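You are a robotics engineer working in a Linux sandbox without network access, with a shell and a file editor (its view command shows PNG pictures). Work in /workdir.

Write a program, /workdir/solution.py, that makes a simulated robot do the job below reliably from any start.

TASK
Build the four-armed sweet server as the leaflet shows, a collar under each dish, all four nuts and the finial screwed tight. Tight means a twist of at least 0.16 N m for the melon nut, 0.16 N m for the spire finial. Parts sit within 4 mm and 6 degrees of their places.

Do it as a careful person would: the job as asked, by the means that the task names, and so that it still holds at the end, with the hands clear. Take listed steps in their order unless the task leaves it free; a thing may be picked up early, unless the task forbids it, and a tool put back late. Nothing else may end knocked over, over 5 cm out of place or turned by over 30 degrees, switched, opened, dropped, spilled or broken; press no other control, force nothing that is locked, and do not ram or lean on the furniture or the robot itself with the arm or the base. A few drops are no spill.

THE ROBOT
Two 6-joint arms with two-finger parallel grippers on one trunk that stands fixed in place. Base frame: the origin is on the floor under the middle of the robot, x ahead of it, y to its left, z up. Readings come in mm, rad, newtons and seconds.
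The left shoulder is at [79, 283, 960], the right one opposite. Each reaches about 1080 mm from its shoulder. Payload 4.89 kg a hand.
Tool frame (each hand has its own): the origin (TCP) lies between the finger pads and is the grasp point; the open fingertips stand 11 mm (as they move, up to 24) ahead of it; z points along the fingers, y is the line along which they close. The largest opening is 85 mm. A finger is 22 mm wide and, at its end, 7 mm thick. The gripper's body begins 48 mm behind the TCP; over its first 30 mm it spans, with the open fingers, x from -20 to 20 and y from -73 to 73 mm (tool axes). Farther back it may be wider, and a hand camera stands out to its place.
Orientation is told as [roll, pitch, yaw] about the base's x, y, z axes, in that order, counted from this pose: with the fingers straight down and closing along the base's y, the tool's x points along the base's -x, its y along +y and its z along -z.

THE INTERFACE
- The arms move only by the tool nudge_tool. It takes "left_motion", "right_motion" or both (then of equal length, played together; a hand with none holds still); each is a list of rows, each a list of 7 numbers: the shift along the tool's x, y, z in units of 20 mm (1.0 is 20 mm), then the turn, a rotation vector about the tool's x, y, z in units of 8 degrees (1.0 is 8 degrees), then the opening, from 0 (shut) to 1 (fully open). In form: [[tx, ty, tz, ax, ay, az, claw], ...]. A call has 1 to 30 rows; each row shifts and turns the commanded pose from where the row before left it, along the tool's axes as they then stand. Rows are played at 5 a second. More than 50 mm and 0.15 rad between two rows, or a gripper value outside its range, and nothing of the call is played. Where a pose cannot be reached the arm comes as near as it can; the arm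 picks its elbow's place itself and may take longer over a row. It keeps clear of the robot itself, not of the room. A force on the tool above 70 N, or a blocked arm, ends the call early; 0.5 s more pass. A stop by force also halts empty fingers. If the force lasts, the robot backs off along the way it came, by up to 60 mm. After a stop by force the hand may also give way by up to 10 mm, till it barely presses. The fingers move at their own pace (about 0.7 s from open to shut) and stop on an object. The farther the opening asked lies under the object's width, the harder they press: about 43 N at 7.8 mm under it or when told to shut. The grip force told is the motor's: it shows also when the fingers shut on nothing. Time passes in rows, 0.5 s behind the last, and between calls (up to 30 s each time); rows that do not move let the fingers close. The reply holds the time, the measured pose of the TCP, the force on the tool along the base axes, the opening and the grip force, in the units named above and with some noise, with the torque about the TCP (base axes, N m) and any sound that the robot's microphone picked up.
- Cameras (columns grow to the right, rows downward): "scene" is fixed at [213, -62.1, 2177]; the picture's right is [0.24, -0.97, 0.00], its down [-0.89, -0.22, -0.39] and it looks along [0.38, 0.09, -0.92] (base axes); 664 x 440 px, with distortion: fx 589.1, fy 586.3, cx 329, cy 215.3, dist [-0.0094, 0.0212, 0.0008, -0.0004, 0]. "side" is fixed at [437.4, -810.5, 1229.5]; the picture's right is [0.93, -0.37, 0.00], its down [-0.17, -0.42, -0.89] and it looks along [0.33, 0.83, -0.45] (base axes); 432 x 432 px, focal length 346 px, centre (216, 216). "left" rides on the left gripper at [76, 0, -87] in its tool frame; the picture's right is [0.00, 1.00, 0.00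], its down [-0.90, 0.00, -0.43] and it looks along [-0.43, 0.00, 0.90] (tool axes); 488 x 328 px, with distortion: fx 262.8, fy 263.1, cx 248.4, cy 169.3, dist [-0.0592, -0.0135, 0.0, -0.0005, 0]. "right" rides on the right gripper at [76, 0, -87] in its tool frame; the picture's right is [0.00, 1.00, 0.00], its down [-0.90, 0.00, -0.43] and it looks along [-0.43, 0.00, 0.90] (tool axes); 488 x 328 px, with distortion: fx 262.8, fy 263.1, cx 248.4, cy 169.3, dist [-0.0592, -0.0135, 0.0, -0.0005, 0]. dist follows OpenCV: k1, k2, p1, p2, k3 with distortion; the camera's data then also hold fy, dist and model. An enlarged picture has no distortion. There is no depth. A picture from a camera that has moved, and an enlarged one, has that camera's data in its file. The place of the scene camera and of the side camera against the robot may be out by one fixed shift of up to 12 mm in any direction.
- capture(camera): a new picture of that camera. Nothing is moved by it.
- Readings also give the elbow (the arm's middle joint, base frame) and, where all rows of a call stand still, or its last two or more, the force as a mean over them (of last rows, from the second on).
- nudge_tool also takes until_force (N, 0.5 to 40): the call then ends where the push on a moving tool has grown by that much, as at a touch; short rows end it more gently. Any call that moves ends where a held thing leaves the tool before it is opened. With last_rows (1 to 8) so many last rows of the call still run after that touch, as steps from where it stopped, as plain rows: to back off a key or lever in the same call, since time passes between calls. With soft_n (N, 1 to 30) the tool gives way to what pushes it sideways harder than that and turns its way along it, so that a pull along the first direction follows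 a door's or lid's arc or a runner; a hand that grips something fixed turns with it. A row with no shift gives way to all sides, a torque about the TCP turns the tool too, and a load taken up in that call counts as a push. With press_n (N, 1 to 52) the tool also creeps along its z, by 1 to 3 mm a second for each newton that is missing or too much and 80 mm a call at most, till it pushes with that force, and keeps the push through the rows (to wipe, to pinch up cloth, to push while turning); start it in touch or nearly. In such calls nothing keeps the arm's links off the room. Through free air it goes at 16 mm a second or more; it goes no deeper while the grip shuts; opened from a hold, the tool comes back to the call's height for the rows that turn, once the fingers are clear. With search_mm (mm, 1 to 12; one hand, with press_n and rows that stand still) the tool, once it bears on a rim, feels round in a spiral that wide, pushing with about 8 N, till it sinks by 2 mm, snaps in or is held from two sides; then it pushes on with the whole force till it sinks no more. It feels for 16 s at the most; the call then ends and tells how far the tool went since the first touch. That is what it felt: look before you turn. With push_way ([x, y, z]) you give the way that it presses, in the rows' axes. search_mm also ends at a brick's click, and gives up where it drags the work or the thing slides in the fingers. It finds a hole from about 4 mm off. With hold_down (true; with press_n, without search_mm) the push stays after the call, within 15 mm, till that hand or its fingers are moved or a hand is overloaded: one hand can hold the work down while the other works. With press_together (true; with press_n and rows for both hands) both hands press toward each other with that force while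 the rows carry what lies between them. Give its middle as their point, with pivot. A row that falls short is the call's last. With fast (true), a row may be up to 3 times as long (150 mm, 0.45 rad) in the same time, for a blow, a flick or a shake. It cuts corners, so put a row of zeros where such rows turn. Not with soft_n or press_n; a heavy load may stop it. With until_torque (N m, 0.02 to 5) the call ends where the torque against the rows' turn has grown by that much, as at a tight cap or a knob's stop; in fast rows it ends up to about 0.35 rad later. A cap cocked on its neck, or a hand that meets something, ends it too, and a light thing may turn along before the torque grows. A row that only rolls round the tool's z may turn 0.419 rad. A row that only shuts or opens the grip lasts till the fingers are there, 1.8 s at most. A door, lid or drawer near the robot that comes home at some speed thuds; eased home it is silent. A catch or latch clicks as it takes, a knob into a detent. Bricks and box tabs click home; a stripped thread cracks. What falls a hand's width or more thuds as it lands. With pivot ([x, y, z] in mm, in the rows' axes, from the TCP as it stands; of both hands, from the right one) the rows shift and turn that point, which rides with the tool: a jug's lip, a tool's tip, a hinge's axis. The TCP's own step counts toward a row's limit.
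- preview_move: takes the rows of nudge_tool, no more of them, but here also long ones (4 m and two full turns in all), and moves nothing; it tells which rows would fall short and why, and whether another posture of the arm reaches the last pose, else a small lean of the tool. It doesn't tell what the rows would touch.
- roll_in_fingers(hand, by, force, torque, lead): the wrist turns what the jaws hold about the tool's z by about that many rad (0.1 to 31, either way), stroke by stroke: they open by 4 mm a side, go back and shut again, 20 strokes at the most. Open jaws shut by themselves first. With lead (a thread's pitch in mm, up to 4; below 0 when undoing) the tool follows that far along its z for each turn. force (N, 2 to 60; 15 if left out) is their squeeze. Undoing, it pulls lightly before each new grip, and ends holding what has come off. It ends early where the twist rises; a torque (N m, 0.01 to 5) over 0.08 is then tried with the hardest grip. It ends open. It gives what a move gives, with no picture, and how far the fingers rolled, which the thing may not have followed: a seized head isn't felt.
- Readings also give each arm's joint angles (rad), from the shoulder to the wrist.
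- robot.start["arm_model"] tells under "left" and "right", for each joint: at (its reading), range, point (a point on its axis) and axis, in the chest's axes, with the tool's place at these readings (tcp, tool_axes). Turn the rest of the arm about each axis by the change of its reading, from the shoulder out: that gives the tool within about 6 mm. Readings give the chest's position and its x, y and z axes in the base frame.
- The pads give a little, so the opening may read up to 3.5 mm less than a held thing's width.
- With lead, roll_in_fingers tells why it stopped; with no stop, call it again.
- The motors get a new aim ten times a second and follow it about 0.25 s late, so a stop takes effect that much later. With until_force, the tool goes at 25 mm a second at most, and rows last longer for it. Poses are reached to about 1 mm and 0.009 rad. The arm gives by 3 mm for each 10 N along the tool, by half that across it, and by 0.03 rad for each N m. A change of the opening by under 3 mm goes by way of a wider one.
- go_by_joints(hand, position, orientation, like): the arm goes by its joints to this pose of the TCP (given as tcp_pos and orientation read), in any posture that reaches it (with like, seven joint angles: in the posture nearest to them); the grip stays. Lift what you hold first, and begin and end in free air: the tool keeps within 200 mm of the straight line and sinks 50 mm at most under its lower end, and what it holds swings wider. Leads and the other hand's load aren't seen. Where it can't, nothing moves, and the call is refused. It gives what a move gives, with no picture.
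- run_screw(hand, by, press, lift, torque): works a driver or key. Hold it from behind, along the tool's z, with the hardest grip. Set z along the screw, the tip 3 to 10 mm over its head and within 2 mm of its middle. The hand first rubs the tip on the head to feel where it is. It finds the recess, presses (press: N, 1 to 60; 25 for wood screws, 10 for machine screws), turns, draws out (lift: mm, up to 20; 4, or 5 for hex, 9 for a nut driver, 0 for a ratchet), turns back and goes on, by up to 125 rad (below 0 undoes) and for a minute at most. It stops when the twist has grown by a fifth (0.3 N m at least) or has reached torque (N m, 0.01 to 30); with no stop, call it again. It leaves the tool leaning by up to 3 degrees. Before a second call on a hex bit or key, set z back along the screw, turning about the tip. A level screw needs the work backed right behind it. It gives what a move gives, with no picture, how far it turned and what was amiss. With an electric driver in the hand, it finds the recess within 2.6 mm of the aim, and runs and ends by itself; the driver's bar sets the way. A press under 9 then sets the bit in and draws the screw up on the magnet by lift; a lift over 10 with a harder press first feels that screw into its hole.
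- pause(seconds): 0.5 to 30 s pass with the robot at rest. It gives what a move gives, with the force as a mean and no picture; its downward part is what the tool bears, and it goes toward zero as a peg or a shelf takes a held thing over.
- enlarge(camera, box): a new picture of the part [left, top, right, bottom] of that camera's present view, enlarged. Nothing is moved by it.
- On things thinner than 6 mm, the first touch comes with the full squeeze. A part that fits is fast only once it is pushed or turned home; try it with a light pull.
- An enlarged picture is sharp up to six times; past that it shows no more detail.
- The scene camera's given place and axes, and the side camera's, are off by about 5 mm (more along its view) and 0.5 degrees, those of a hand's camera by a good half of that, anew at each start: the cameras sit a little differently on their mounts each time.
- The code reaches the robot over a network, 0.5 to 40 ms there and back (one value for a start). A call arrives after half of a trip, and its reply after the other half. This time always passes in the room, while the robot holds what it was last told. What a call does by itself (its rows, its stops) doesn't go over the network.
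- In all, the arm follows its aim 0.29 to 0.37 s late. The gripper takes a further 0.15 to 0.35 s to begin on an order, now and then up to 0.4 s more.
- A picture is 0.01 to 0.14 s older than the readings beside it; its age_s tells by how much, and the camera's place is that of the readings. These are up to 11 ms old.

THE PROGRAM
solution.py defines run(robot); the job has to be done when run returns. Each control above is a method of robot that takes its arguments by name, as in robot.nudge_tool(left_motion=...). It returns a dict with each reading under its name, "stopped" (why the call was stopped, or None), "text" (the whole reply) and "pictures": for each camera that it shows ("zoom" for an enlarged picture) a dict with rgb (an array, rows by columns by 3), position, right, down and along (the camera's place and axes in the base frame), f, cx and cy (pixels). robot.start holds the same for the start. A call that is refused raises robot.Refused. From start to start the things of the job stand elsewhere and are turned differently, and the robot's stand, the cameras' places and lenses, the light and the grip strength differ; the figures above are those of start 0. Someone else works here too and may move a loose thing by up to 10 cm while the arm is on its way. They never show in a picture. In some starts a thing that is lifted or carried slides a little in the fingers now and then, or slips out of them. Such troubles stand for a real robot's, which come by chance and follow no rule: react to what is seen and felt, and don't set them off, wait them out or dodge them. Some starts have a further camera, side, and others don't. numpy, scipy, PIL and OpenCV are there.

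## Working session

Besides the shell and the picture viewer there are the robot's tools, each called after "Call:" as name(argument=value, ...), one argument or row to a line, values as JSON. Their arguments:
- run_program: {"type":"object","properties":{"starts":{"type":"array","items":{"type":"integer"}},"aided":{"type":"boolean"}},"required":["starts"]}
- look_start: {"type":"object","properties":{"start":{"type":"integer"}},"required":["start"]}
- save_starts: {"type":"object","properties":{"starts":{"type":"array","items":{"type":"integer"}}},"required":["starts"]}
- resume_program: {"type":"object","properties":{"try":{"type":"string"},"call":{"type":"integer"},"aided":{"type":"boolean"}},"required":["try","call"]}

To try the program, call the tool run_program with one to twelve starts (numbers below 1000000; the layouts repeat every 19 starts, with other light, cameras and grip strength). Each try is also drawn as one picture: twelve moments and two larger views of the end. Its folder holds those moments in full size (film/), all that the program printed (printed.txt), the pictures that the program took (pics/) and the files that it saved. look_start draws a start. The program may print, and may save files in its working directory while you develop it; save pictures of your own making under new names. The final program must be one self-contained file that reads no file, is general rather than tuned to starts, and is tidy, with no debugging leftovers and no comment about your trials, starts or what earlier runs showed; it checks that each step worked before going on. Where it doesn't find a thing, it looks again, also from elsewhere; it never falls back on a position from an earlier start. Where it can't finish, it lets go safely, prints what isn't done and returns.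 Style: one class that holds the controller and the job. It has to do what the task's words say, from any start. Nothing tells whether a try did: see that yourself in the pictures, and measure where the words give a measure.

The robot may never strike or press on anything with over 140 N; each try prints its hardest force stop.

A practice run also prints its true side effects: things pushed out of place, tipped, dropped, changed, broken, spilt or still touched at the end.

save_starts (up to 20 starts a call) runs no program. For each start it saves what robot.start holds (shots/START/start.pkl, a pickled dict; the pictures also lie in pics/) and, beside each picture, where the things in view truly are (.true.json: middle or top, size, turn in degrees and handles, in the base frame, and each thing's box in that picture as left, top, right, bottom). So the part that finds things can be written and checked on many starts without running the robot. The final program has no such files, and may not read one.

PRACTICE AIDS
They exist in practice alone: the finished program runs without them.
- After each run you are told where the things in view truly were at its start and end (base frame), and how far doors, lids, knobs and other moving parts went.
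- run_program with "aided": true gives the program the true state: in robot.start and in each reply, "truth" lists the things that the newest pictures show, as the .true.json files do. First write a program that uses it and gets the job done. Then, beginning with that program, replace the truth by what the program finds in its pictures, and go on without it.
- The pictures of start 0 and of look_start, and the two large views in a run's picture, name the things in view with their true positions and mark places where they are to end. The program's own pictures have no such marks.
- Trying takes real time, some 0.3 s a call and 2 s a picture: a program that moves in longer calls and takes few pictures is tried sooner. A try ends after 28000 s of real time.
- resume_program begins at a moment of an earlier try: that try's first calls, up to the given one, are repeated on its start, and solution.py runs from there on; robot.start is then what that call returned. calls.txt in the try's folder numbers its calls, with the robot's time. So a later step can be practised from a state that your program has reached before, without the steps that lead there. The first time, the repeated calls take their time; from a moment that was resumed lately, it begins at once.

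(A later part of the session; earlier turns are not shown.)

View /workdir/pics/leaf.png

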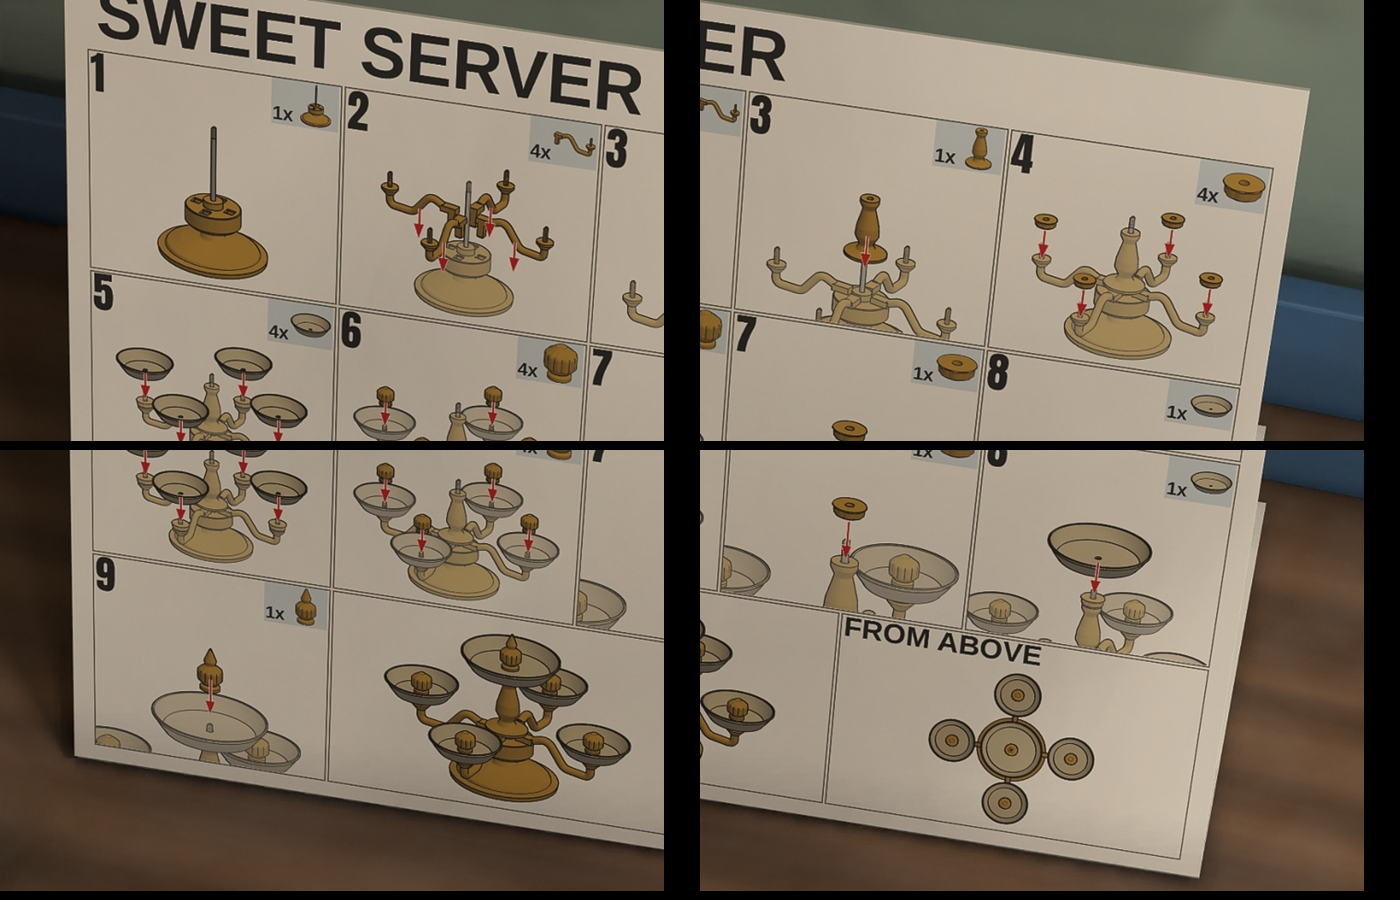

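View /workdir/pics/starts_a.png

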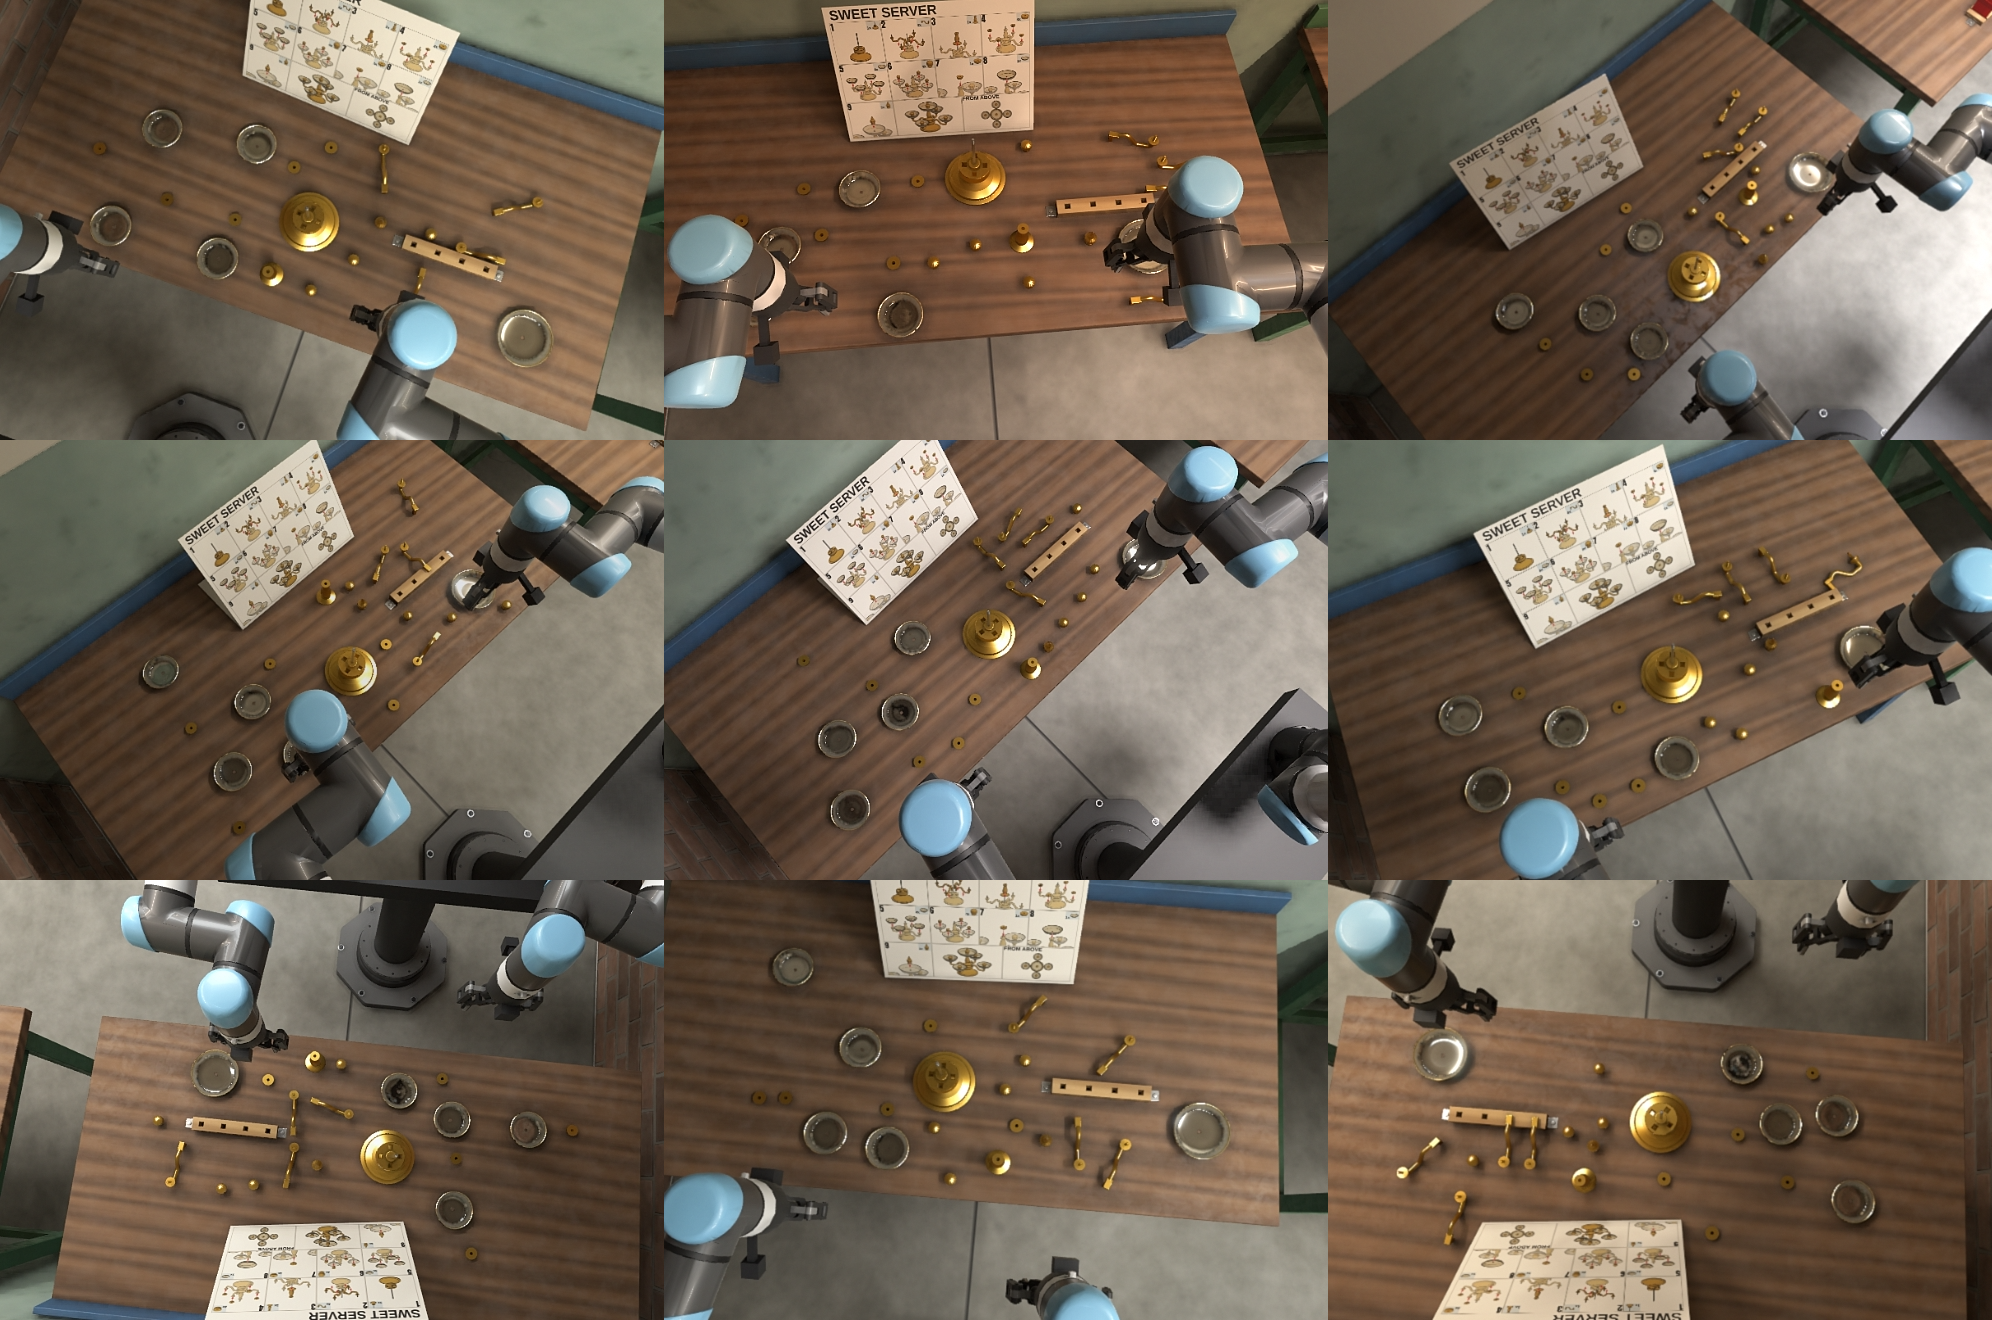

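View /workdir/pics/starts_b.png

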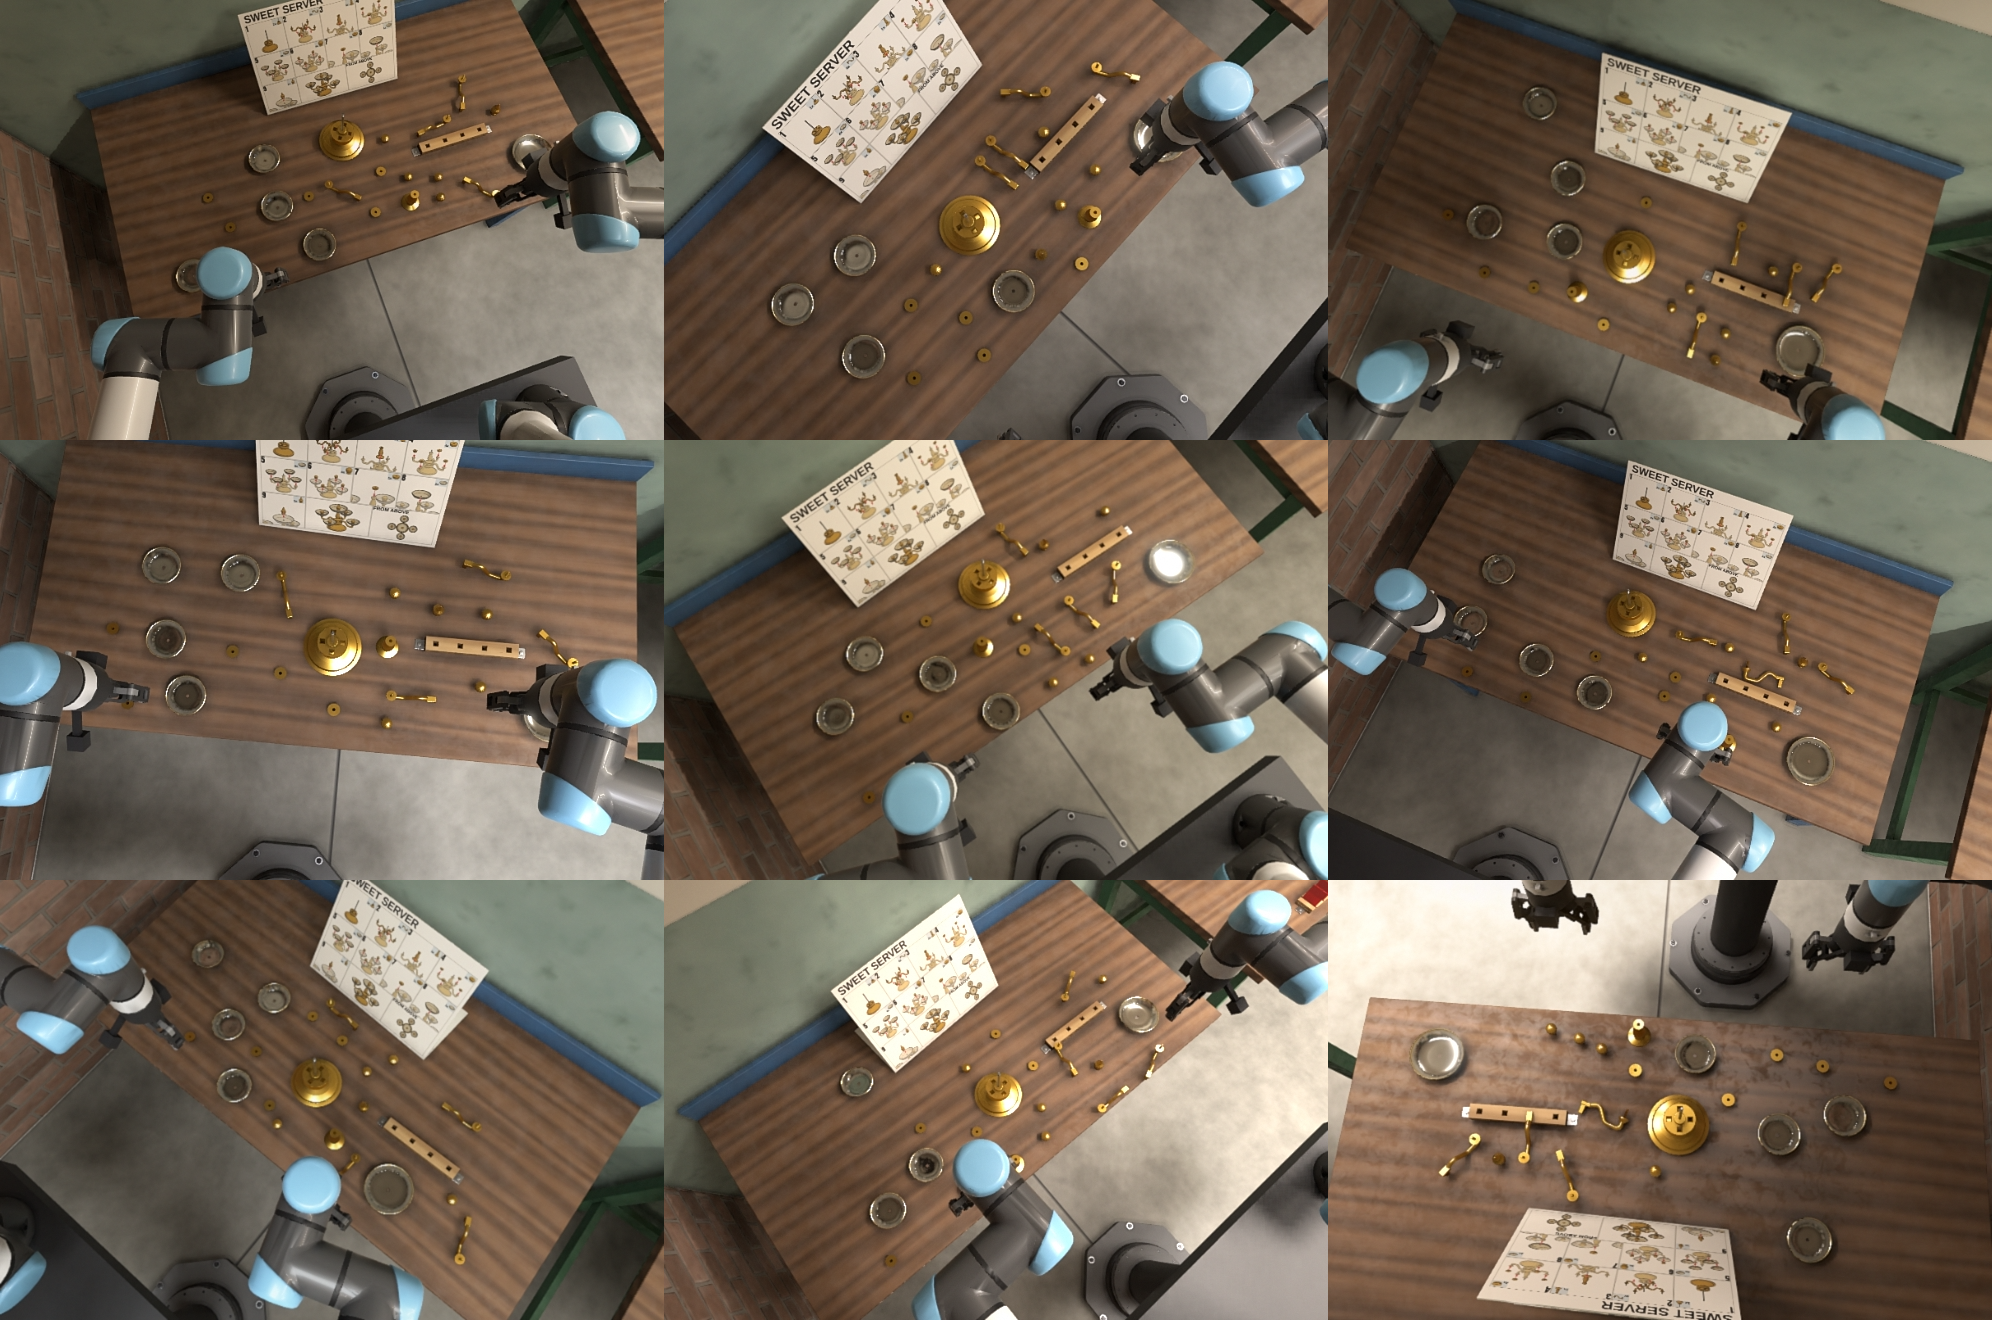

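```bash
cd /workdir; cat > truth.py <<'EOF'
import json,glob
def truth(s):
    th={}
    for f in glob.glob(f'/workdir/shots/{s}/pics/*.true.json'):
        for t in json.load(open(f))['things']:
            th[(t['name'],tuple(t['centre']))]=t
    return [t for k,t in sorted(th.items())]
EOF
python3 - <<'EOF'
from truth import truth
for s in range(19):
    T=truth(s)
    print(s,'base',[(t['centre'][:2],t['yaw']) for t in T if 'base' in t['name']], 'col',[t['centre'][:2] for t in T if 'column' in t['name']], 'L',[t['centre'][:2] for t in T if 'large' in t['name']])
    print('   arms',[([int(v) for v in t['centre']],int(t['yaw']),t['tilt']) for t in T if 'arm' in t['name']])
    print('   coll',[([int(v) for v in t['centre']],t['tilt']) for t in T if 'collar' in t['name']])
    print('   dish',[([int(v) for v in t['centre']],t['tilt']) for t in T if 'small' in t['name']])
EOF
python3 -c "import numpy,scipy,cv2;print(numpy.__version__,scipy.__version__,cv2.__version__)"; pip list 2>/dev/null
```

```text
0 base [([910.0, 14.0], -93.0)] col [[793.0, -5.0]] L [[697.0, -349.0]]
   arms [([596, 132, 764], 96, 1), ([600, -111, 764], 104, 1), ([1014, -152, 764], 8, 1), ([1038, -339, 764], 29, 1)]
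   coll [([637, 388, 745], 0), ([725, 0, 745], 0), ([768, 364, 745], 0), ([779, 239, 745], 0), ([857, 250, 745], 0)]
   dish [([668, 276, 750], 0), ([690, 115, 750], 0), ([805, 565, 750], 0), ([963, 487, 750], 0)]
1 base [([799.0, -149.0], -97.0)] col [[662.0, -110.0]] L [[712.0, -669.0]]
   arms [([726, -420, 764], -178, 1), ([852, -526, 764], 91, 1), ([966, -268, 764], 19, 1), ([980, -575, 764], -57, 1)]
   coll [([741, 166, 745], 0), ([749, 7, 745], 0), ([801, 355, 745], 0), ([905, -76, 745], 0), ([977, -139, 745], 0)]
   dish [([644, 257, 750], 0), ([655, 11, 750], 0), ([890, 236, 750], 0), ([926, 22, 750], 0)]
2 base [([918.0, -42.0], -6.0)] col [[761.0, -128.0]] L [[723.0, -385.0]]
   arms [([610, -385, 764], -89, 1), ([845, -462, 764], -97, 1), ([906, -498, 764], 81, 1), ([978, -404, 764], -106, 1)]
   coll [([732, 141, 745], 0), ([807, 292, 745], 0), ([854, 463, 745], 0), ([918, 85, 745], 0), ([920, 334, 745], 0)]
   dish [([620, 127, 750], 0), ([666, 413, 750], 0), ([784, 376, 750], 0), ([905, 211, 750], 0)]
3 base [([740.0, 21.0], -161.0)] col [[796.0, -242.0]] L [[722.0, -411.0]]
   arms [([758, -136, 764], 1, 1), ([929, -281, 764], -121, 1), ([937, -407, 764], -87, 1), ([1017, -396, 764], -72, 1)]
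   coll [([666, 298, 745], 0), ([745, 379, 745], 0), ([869, 405, 745], 0), ([946, 136, 745], 0), ([995, 20, 745], 0)]
   dish [([698, 218, 750], 0), ([836, 263, 750], 0), ([901, 37, 750], 0), ([982, 407, 750], 0)]
4 base [([756.0, 11.0], -74.0)] col [[961.0, -86.0]] L [[702.0, -393.0]]
   arms [([665, -170, 764], 100, 1), ([874, -343, 766], 0, 1), ([926, -258, 764], -61, 1), ([1036, -477, 764], -19, 1)]
   coll [([617, -7, 745], 0), ([650, 460, 745], 0), ([747, -107, 745], 0), ([910, 153, 745], 0), ([911, 405, 745], 0)]
   dish [([679, 243, 750], 0), ([757, 392, 750], 0), ([859, 250, 750], 0), ([1078, 375, 750], 0)]
5 base [([783.0, -127.0], -95.0)] col [[645.0, -138.0]] L [[647.0, -569.0]]
   arms [([793, -267, 764], 16, 1), ([898, -419, 764], -90, 1), ([940, -279, 764], -1, 1), ([962, -378, 764], 107, 1)]
   coll [([634, 117, 745], 0), ([666, 214, 745], 0), ([684, 15, 745], 0), ([886, 174, 745], 0), ([1055, 257, 745], 0)]
   dish [([695, 400, 750], 0), ([786, 168, 750], 0), ([841, 319, 750], 0), ([907, 22, 750], 0)]
6 base [([867.0, 60.0], 63.0)] col [[678.0, -223.0]] L [[728.0, -351.0]]
   arms [([928, -414, 749], -76, 84), ([1001, -170, 764], 1, 1), ([1003, -270, 764], -174, 1), ([1005, -71, 764], 73, 1)]
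   coll [([676, 226, 745], 0), ([682, 309, 745], 0), ([739, 366, 745], 0), ([845, 194, 745], 0), ([966, 377, 745], 0)]
   dish [([693, 132, 750], 0), ([797, 503, 750], 0), ([849, 312, 750], 0), ([969, 505, 750], 0)]
7 base [([857.0, -33.0], 4.0)] col [[636.0, -236.0]] L [[693.0, -484.0]]
   arms [([751, -182, 764], 74, 1), ([774, -275, 764], -175, 1), ([902, -268, 764], 174, 1), ([928, -544, 764], -8, 1)]
   coll [([646, 88, 745], 0), ([695, -350, 745], 0), ([743, 421, 745], 0), ([843, 136, 745], 0), ([1067, 189, 745], 0)]
   dish [([689, -19, 750], 0), ([749, 118, 750], 0), ([754, 308, 750], 0), ([968, 138, 750], 0)]
8 base [([868.0, -29.0], -93.0)] col [[705.0, -158.0]] L [[804.0, -580.0]]
   arms [([719, -403, 764], -21, 1), ([755, -322, 764], -175, 1), ([952, -392, 764], -39, 1), ([1028, -197, 764], 141, 1)]
   coll [([784, -192, 745], 0), ([797, 84, 745], 0), ([799, 360, 745], 0), ([804, 304, 745], 0), ([990, 12, 745], 0)]
   dish [([713, 74, 750], 0), ([735, 207, 750], 0), ([925, 157, 750], 0), ([1097, 329, 750], 0)]
9 base [([804.0, -65.0], 59.0)] col [[944.0, -218.0]] L [[693.0, -560.0]]
   arms [([874, -388, 766], 0, 1), ([874, -333, 766], 0, 1), ([924, -569, 764], -40, 1), ([1041, -476, 764], 171, 1)]
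   coll [([669, 260, 745], 0), ([818, 103, 745], 0), ([912, 215, 745], 0), ([926, -48, 745], 0), ([1031, 61, 745], 0)]
   dish [([662, 102, 750], 0), ([761, 313, 750], 0), ([789, 193, 750], 0), ([941, 353, 750], 0)]
10 base [([929.0, -201.0], 143.0)] col [[684.0, -327.0]] L [[707.0, -719.0]]
   arms [([655, -529, 764], -138, 1), ([771, -151, 764], 47, 1), ([878, -474, 764], -81, 1), ([954, -596, 764], -22, 1)]
   coll [([685, -221, 745], 0), ([774, 183, 745], 0), ([791, -55, 745], 0), ([797, -278, 745], 0), ([879, 222, 745], 0)]
   dish [([645, -40, 750], 0), ([672, 315, 750], 0), ([790, 40, 750], 0), ([940, 35, 750], 0)]
11 base [([844.0, -118.0], -104.0)] col [[662.0, -312.0]] L [[668.0, -554.0]]
   arms [([838, -593, 764], 28, 1), ([878, -242, 764], 6, 1), ([892, -291, 764], 6, 1), ([956, -422, 764], -137, 1)]
   coll [([606, -222, 745], 0), ([629, 65, 745], 0), ([706, 201, 745], 0), ([712, 35, 745], 0), ([817, 96, 745], 0)]
   dish [([675, -77, 750], 0), ([815, 240, 750], 0), ([980, 100, 750], 0), ([1004, 265, 750], 0)]
12 base [([801.0, 5.0], -84.0)] col [[673.0, 96.0]] L [[729.0, -469.0]]
   arms [([678, -218, 764], 2, 1), ([874, -397, 766], 0, 1), ([908, -477, 764], -18, 1), ([925, -242, 764], 7, 1)]
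   coll [([621, 3, 745], 0), ([636, 332, 745], 0), ([645, 201, 745], 0), ([740, 480, 745], 0), ([946, 12, 745], 0)]
   dish [([755, 380, 750], 0), ([780, 170, 750], 0), ([935, 224, 750], 0), ([1100, 371, 750], 0)]
13 base [([800.0, -100.0], -90.0)] col [[812.0, -225.0]] L [[688.0, -595.0]]
   arms [([698, -284, 764], 90, 1), ([837, -607, 764], -133, 1), ([910, 18, 764], 17, 1), ([1009, -440, 764], -105, 1)]
   coll [([630, 347, 745], 0), ([657, -116, 745], 0), ([728, 12, 745], 0), ([768, 126, 745], 0), ([798, 407, 745], 0)]
   dish [([658, 216, 750], 0), ([782, 279, 750], 0), ([953, 128, 750], 0), ([955, 313, 750], 0)]
14 base [([914.0, -230.0], -160.0)] col [[777.0, -133.0]] L [[687.0, -668.0]]
   arms [([692, -285, 764], -167, 1), ([707, -389, 764], 13, 1), ([724, -509, 764], -39, 1), ([971, -357, 764], 10, 1)]
   coll [([619, 197, 745], 0), ([624, 297, 745], 0), ([711, -217, 745], 0), ([735, 119, 745], 0), ([915, -52, 745], 0)]
   dish [([616, -79, 750], 0), ([781, -1, 750], 0), ([834, 264, 750], 0), ([928, 123, 750], 0)]
15 base [([912.0, -131.0], -86.0)] col [[675.0, -489.0]] L [[710.0, -700.0]]
   arms [([880, -517, 749], 98, 84), ([904, -321, 764], 99, 1), ([936, -696, 764], 69, 1), ([1007, -538, 764], 19, 1)]
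   coll [([596, 33, 745], 0), ([601, 206, 745], 0), ([731, -300, 745], 0), ([764, -91, 745], 0), ([789, -308, 745], 0)]
   dish [([672, -129, 750], 0), ([695, 47, 750], 0), ([728, 257, 750], 0), ([894, 254, 750], 0)]
16 base [([800.0, 100.0], -90.0)] col [[710.0, -32.0]] L [[694.0, -213.0]]
   arms [([658, -101, 764], -6, 1), ([707, -420, 764], -160, 1), ([952, -249, 764], -89, 1), ([991, 164, 764], 84, 1)]
   coll [([676, 153, 745], 0), ([688, 448, 745], 0), ([767, 280, 745], 0), ([936, 120, 745], 0), ([942, 228, 745], 0)]
   dish [([657, 258, 750], 0), ([777, 387, 750], 0), ([905, 583, 750], 0), ([916, 344, 750], 0)]
17 base [([802.0, 100.0], 0.0)] col [[622.0, 193.0]] L [[728.0, -389.0]]
   arms [([584, -134, 764], 90, 1), ([591, -306, 764], -66, 1), ([757, -115, 764], -11, 1), ([932, -287, 764], 122, 1)]
   coll [([630, 588, 745], 0), ([754, 216, 745], 0), ([805, -34, 745], 0), ([861, 329, 745], 0), ([954, -16, 745], 0)]
   dish [([639, 305, 750], 0), ([734, 523, 750], 0), ([767, 378, 750], 0), ([1082, 389, 750], 0)]
18 base [([818.0, -168.0], -87.0)] col [[620.0, -269.0]] L [[701.0, -713.0]]
   arms [([804, -330, 749], 70, 84), ([874, -488, 766], 0, 1), ([922, -623, 764], 143, 1), ([949, -394, 764], 24, 1)]
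   coll [([645, 41, 745], 0), ([663, 143, 745], 0), ([690, 293, 745], 0), ([704, -272, 745], 0), ([756, -63, 745], 0)]
   dish [([658, -141, 750], 0), ([774, 189, 750], 0), ([826, 48, 750], 0), ([1042, 115, 750], 0)]
2.3.5 1.16.1 4.12.0
```

```bash
cd /workdir
cat > xlib.py <<'EOF'
import numpy as np, time
from scipy.spatial.transform import Rotation as Rot
R0=np.diag([-1.,1,-1])
def rpy2R(o): return Rot.from_euler('xyz',o).as_matrix()@R0
def R2rpy(R): return Rot.from_matrix(R@R0).as_euler('xyz')
def Rz(a): return Rot.from_euler('z',a).as_matrix()
def rv(v): return Rot.from_rotvec(v).as_matrix()
def tool(yaw=0,lean=0,az=0):
    # lean (deg) toward azimuth az (deg), yaw deg
    a=np.radians(az); ax=np.array([np.sin(a),-np.cos(a),0])
    return rv(ax*np.radians(lean))@Rz(np.radians(yaw))@R0
class X:
    def __init__(s,robot):
        s.r=robot; s.last=dict(robot.start); s.claw={'left':1.,'right':1.}
    def upd(s,r):
        s.last.update(r); return r
    def pose(s,h): return np.array(s.last[h+'_tcp_pos']),rpy2R(s.last[h+'_orientation'])
    def rows(s,h,p,R,step=40,astep=0.14,claw=None,frm=None):
        p0,Ra=frm or s.pose(h)
        if claw is None: claw=s.claw[h]
        s.claw[h]=claw
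        w=Rot.from_matrix(Ra.T@R).as_rotvec()
        n=max(1,int(np.ceil(max(np.linalg.norm(p-p0)/step,np.linalg.norm(w)/astep))))
        out=[];Rc=Ra
        for i in range(n):
            out.append([*map(float,Rc.T@(p-p0)/n/20),*map(float,np.degrees(w/n)/8),float(claw)])
            Rc=Rc@rv(w/n)
        return out
    def move(s,h,p,R=None,step=40,claw=None,fix=0,**kw):
        p=np.array(p,float)
        if R is None: R=s.pose(h)[1]
        for k in range(1+fix):
            rows=s.rows(h,p,R,step,claw=claw)
            while rows:
                r=s.upd(s.r.nudge_tool(**{h+'_motion':rows[:30]},**kw)); rows=rows[30:]
        q,Q=s.pose(h)
        print(h,'t',r['t'],'err',np.round(q-p,1),np.round(Rot.from_matrix(Q@R.T).as_rotvec(),3),'F',r[h+'_ft_force'],r['stopped'])
        return r
    def campose(s,target,dist,yaw,lean,az):
        R=tool(yaw,lean,az)
        c=np.array(target,float)-R@np.array([-0.43,0,0.903])*dist
        return c-R@np.array([76,0,-87.]),R
    def zoom(s,h,P,rad,cam=None):
        p,R=s.pose(h)
        q=R.T@(np.array(P)-p)-[76,0,-87]
        x,y,z=q[1],q@[-0.903,0,-0.43],q@[-0.43,0,0.903]
        u,v=248.4+262.8*x/z,169.3+263.1*y/z
        b=max(rad*262.8/z,27.4)
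        box=[max(0,u-b*1.488),max(0,v-b),min(488,u+b*1.488),min(328,v+b)]
        r=s.r.enlarge(camera=h,box=[int(round(k)) for k in box])
        return r['pictures']['zoom']
EOF
cat > solution.py <<'EOF'
import sys,os,time
sys.path.insert(0,'/workdir')
print(os.getcwd())
from xlib import *
def run(robot):
    x=X(robot)
    t=time.time()
    r=x.move('right',[600,-300,1000],tool())
    print(time.time()-t, list(r['pictures']) if 'pictures' in r else None); print(r['text'])
    for i in range(3):
        t=time.time();r=x.move('right',[600,-300,1000],tool());print(time.time()-t,r['right_tcp_pos'],r['right_joint angles'])
    r=robot.pause(seconds=2);print(r['text'])
    r=robot.preview_move(right_motion=[[-20,0,12,0,0,0,1]]);print(r)
    r=robot.preview_move(right_motion=[[-15,0,12,0,0,0,1]]);print(r)
    t=time.time();r=robot.capture(camera='right');print(time.time()-t,r['text'],{k:v for k,v in r['pictures']['right'].items() if k!='rgb'})
    x.move('left',[500,500,1000],tool())
    # side-on views of parts in start 0
    for P,rad,yaw,lean,az,d in [([600,-111,765],45,14,45,14,200),([600,-111,765],45,14,-25,14,200),([725,0,745],12,0,35,0,200),([725,0,745],12,0,-25,0,200),([793,-5,778],45,10,40,10,220),([910,14,825],95,30,40,30,300)]:
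        p,R=x.campose(P,d,yaw,lean,az)
        print(p)
        q=x.pose('right')[0]
        x.move('right',[q[0],q[1],950]); x.move('right',[p[0],p[1],950],R); x.move('right',p,R)
        t=time.time();z=x.zoom('right',P,rad);print(time.time()-t,z['rgb'].shape,z['f'])
EOF
```

```text
(no output)
```

Call:
run_program(
  starts=[0],
)

```text
start 0: the program ran to its end; ended at 36 s after 33 calls; force stops 0; side effects: none; picture: runs/003_start0/film.png
truly, at the start (base frame, mm): sweet server base middle [910.0, 14.0, 825.0], turned -93.0 degrees; scroll arm middle [1014.0, -152.0, 764.0], turned 8.0 degrees; leaf collar middle [779.0, 239.0, 745.0], turned 106.0 degrees; small sweet dish middle [690.0, 115.0, 750.0], turned 83.0 degrees; scroll arm middle [596.0, 132.0, 764.0], turned 96.0 degrees; leaf collar middle [637.0, 388.0, 745.0], turned -149.0 degrees; small sweet dish middle [805.0, 565.0, 750.0], turned -139.0 degrees; scroll arm middle [1038.0, -339.0, 764.0], turned 29.0 degrees; leaf collar middle [768.0, 364.0, 745.0], turned 22.0 degrees; small sweet dish middle [668.0, 276.0, 750.0], turned -32.0 degrees; scroll arm middle [600.0, -111.0, 764.0], turned 104.0 degrees; leaf collar middle [857.0, 250.0, 745.0], turned -41.0 degrees; small sweet dish middle [963.0, 487.0, 750.0], turned -86.0 degrees; flanged column middle [793.0, -5.0, 777.0], turned 94.0 degrees; leaf collar middle [725.0, 0.0, 745.0], turned -163.0 degrees; large sweet dish middle [697.0, -349.0, 750.0], turned 3.0 degrees
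truly, at the end (base frame, mm): sweet server base middle [910.0, 14.0, 825.0], turned -93.0 degrees; scroll arm middle [1014.0, -152.0, 764.0], turned 8.0 degrees; leaf collar middle [779.0, 239.0, 745.0], turned 106.0 degrees; small sweet dish middle [690.0, 115.0, 750.0], turned 83.0 degrees; scroll arm middle [596.0, 132.0, 764.0], turned 96.0 degrees; leaf collar middle [637.0, 388.0, 745.0], turned -149.0 degrees; small sweet dish middle [805.0, 565.0, 750.0], turned -139.0 degrees; scroll arm middle [1038.0, -339.0, 764.0], turned 29.0 degrees; leaf collar middle [768.0, 364.0, 745.0], turned 22.0 degrees; small sweet dish middle [668.0, 276.0, 750.0], turned -32.0 degrees; scroll arm middle [600.0, -111.0, 764.0], turned 104.0 degrees; leaf collar middle [857.0, 250.0, 745.0], turned -41.0 degrees; small sweet dish middle [963.0, 487.0, 750.0], turned -86.0 degrees; flanged column middle [793.0, -5.0, 777.0], turned 94.0 degrees; leaf collar middle [725.0, 0.0, 745.0], turned -163.0 degrees; large sweet dish middle [697.0, -349.0, 750.0], turned 3.0 degrees
axes)', 'pictures': {}}
{'stopped': None, 'text': 'every row is in reach', 'every row is in reach': '', 'pictures': {}}
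0.6164875030517578 taken {'position': array([ 523.2, -299.1, 1086.2]), 'right': array([6.e-04, 1.e+00, 2.e-04]), 'down': array([ 9.026e-01, -7.000e-04,  4.305e-01]), 'along': array([ 4.305e-01, -1.000e-04, -9.026e-01]), 'f': 262.8, 'cx': 248.4, 'cy': 169.3, 'fy': 263.1, 'dist': array([-0.0592, -0.0135,  0.    , -0.0005,  0.    ]), 'model': 'radial', 'age_s': 0.092}
left t 8.2 err [-0.2 -1.6  2. ] [-0.004 -0.002 -0.   ] F [-0.3, 0.3, -0.1] None
[ 528.91976154 -128.7222939   824.11412691]
right t 9.3 err [0.9 0.5 2.6] [ 0.     0.006 -0.   ] F [-0.3, 0.3, 0.8] None
right t 11.1 err [-1.5 -2.9 -5.6] [-0.004 -0.     0.   ] F [0.8, 1.5, 0.4] None
right t 12.5 err [-0.2  1.3  3.2] [-0.    -0.004  0.   ] F [-0.5, 0.0, 0.0] None
1.3826303482055664 (327, 488, 3) 722.9
[ 629.58818956 -103.62283579  854.05659148]
right t 13.9 err [ 3.1 -0.9 -0.8] [0.    0.002 0.001] F [-0.4, 0.4, -0.1] None
right t 16.3 err [0.  0.8 0. ] [ 0.002  0.004 -0.002] F [-0.1, -0.1, 0.0] None
right t 17.5 err [-0.2  0.4  1.4] [ 0.002  0.002 -0.002] F [-0.4, 0.2, 0.5] None
1.1855535507202148 (327, 488, 3) 725.4
[663.12172511   0.         815.93686698]
right t 18.8 err [-0.3  0.5 -0.2] [ 0.001 -0.005  0.001] F [-0.1, -0.1, 0.6] None
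right t 21.0 err [ 0.1 -1.3 -1. ] [-0.004  0.002  0.002] F [-0.6, -0.7, -0.1] None
right t 22.4 err [-1.7  2.5 -0.1] [ 0.006 -0.003 -0.006] F [0.0, 0.1, 0.5] None
0.7114789485931396 (327, 488, 3) 1561.9
[755.49399143   0.         834.05659148]
right t 23.8 err [ 2.4 -3.4 -1. ] [-0.002  0.001 -0.001] F [0.3, 0.0, -0.4] None
right t 26.2 err [-8.4  1.3 -0.2] [ 0.    -0.066  0.005] F [-1.3, -1.1, -0.6] None
right t 27.5 err [ 1.5  1.2 -1. ] [ 0.002 -0.001 -0.001] F [-0.4, 0.0, 0.4] None
0.7355747222900391 (327, 488, 3) 1562.8
[708.28477772 -19.93757937 851.58067298]
right t 28.6 err [ -4.1   0.7 -68.2] [ 0.001 -0.005 -0.   ] F [0.3, -0.3, -0.9] None
right t 31.1 err [ 2.4 -1.6  1.3] [-0.003 -0.004  0.   ] F [-0.2, -0.4, -0.5] None
right t 32.3 err [-0.9  0.2  0.1] [ 0.004  0.001 -0.   ] F [0.3, -0.1, 0.0] None
0.6859085559844971 (327, 488, 3) 798.6
[772.46737433 -65.40449845 931.80782978]
right t 33.5 err [1.1 0.2 0.5] [0. 0. 0.] F [-0.2, 0.1, 0.3] None
right t 34.7 err [-0.4  0.5  0. ] [-0.001  0.005  0.002] F [0.9, 0.0, 0.0] None
right t 35.5 err [-0.5  0.8  0.1] [ 0.004 -0.004 -0.006] F [-0.4, 0.0, -1.3] None
0.8319230079650879 (327, 488, 3) 506.0
```

```bash
cd /workdir; head -c 3500 runs/003_start0/printed.txt; ls runs/003_start0/pics; cat > mont.py <<'EOF'
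import sys
from PIL import Image, ImageDraw
def mont(files,out,cols=3,scale=1.0):
    ims=[Image.open(f).convert('RGB') for f in files]
    w=int(max(i.size[0] for i in ims)*scale);h=int(max(i.size[1] for i in ims)*scale)
    o=Image.new('RGB',(w*cols,h*((len(ims)+cols-1)//cols)))
    for k,i in enumerate(ims):
        i=i.resize((int(i.size[0]*scale),int(i.size[1]*scale)),Image.LANCZOS)
        ImageDraw.Draw(i).text((2,2),files[k].split('/')[-1],fill=(255,255,0))
        o.paste(i,((k%cols)*w,(k//cols)*h))
    o.save(out)
if __name__=='__main__':
    mont(sys.argv[4:],sys.argv[1],int(sys.argv[2]),float(sys.argv[3]))
EOF
python3 mont.py pics/m.png 3 1 runs/003_start0/pics/*zoom.png
```

```text
/workdir/runs/003_start0
right t 1.6 err [-0.1  0.6  0. ] [ 0.003 -0.    -0.002] F [-0.3, -0.2, 0.3] None
1.4650723934173584 []
t: 1.6
left_tcp_pos: [578.9, 358.7, 1005.5]
left_orientation: [0.0, 0.0, 0.0]
left_ft_force: [-0.3, -0.4, 0.2]
left_wrist_torque: [0.02, 0.02, 0.01]
left_finger_gap: 85.2
left_gripper_force: 0.0
left_joint angles: [-0.141, 0.089, 0.0, 1.836, 1.925, 1.571, -0.143]
left_elbow: [98.4, 418.2, 1381.6]
right_tcp_pos: [599.9, -299.4, 1000.0]
right_orientation: [0.003, 0.0, -0.002]
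right_ft_force: [-0.3, -0.2, 0.3]
right_wrist_torque: [0.0, -0.01, 0.0]
right_finger_gap: 85.2
right_gripper_force: 0.0
right_joint angles: [-0.026, 0.164, 0.0, 1.765, 1.929, 1.567, -0.026]
right_elbow: [128.9, -417.5, 1376.8]
right joints allow a turn about the tool's z of: [2.967, -2.967]
chest position: [-0.3, 0.2, 960.0]
chest axes: [[1.0, 0.0, 0.0002], [0.0, 1.0, -0.0001], [-0.0002, 0.0001, 1.0]]
right t 2.5 err [ 0.2 -0.2  0.8] [ 0.002 -0.002 -0.002] F [-0.2, 0.1, -0.8] None
0.7793717384338379 [600.2, -300.2, 1000.8] [-0.026, 0.164, 0.0, 1.763, 1.927, 1.569, -0.026]
right t 3.3 err [-0.7 -0.3 -0.1] [-0.007 -0.003  0.007] F [0.5, -0.6, -0.2] None
0.7035398483276367 [599.3, -300.3, 999.9] [-0.024, 0.162, 0.0, 1.768, 1.934, 1.578, -0.031]
right t 4.1 err [ 0.1  0.7 -0.3] [ 0.002 -0.002 -0.002] F [-0.1, 0.8, -0.6] None
0.7361383438110352 [600.1, -299.3, 999.7] [-0.024, 0.164, 0.0, 1.765, 1.93, 1.569, -0.024]
t: 6.6
left_tcp_pos: [579.0, 358.7, 1005.4]
left_orientation: [0.0, 0.0, 0.0]
left_ft_force: [0.3, 0.6, -0.2]
left_mean force: [-0.03, -0.08, -0.11]
left_wrist_torque: [0.0, 0.0, 0.01]
left_finger_gap: 85.2
left_gripper_force: 0.0
left_joint angles: [-0.141, 0.089, 0.0, 1.836, 1.925, 1.571, -0.143]
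left_elbow: [98.4, 418.2, 1381.6]
right_tcp_pos: [600.1, -299.4, 999.7]
right_orientation: [0.002, -0.002, -0.002]
right_ft_force: [0.4, 0.3, 0.1]
right_mean force: [-0.11, -0.18, 0.09]
right_wrist_torque: [-0.01, -0.01, 0.02]
right_finger_gap: 85.2
right_gripper_force: 0.1
right_joint angles: [-0.024, 0.164, 0.0, 1.765, 1.93, 1.569, -0.024]
right_elbow: [130.0, -415.1, 1381.6]
chest position: [-0.2, 0.1, 960.0]
chest axes: [[1.0, 0.0, 0.0], [0.0, 1.0, 0.0], [0.0, 0.0, 1.0]]
{'stopped': None, 'text': 'right hand would fall short: row 1 (row 1: joint 3 at its end (1 is at the shoulder); short by 25.0 mm and 0.0 rad; no clear posture reaches the last pose from here; it does with the tool turned by [0.367, -0.367, 0.0] rad about the base axes)', 'right hand would fall short': 'row 1 (row 1: joint 3 at its end (1 is at the shoulder); short by 25.0 mm and 0.0 rad; no clear posture reaches the last pose from here; it does with the tool turned by [0.367, -0.367, 0.0] rad about the base axes)', 'pictures': {}}
{'stopped': None, 'text': 'every row is in reach', 'every row is in reach': '', 'pictures': {}}
0.6164875030517578 taken {'position': array([ 523.2, -299.1, 1086.2]), 'right': array([6.e-04, 1.e+00, 2.e-04]), 'down': array([ 9.026e-01, -7.000e-04,  4.305e-01]), 'along': array([ 4.305e-01, -1.000e-04, -9.026e-01]), 'f': 262.8, 'cx': 248.4, 'cy': 169.3, 'fy': 263.1, 'dist': array([-0.0592, -0.0135,  0.    , -0.0005,  0.    ]), 'model': 'radial', 'age_s': 0.092}
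left t 8.2 err [-0.2 -1.6  2. ] [-0.004 -0.002 -0.   ] F [-0.3, 0.3, -0.1] None
[ 528.91976154 -128.7222939   824.11412691]
right t 9.3 err [0.9 0.5 2.6] [ 0.     0.006 -0.   ] F [-0.3, 0.3, 0.8] None
right t 11.1 err [-1.5 -2.9 -5.6] [-0.004 -0.     0.   ] F [0.8, 1.5, 0.4] None
right t 000_left.json
000_left.png
000_right.json
000_right.png
000_scene.json
000_scene.png
000_side.json
000_side.png
009_right.json
009_right.png
015_zoom.json
015_zoom.png
020_zoom.json
020_zoom.png
024_zoom.json
024_zoom.png
029_zoom.json
029_zoom.png
034_zoom.json
034_zoom.png
038_zoom.json
038_zoom.png
```

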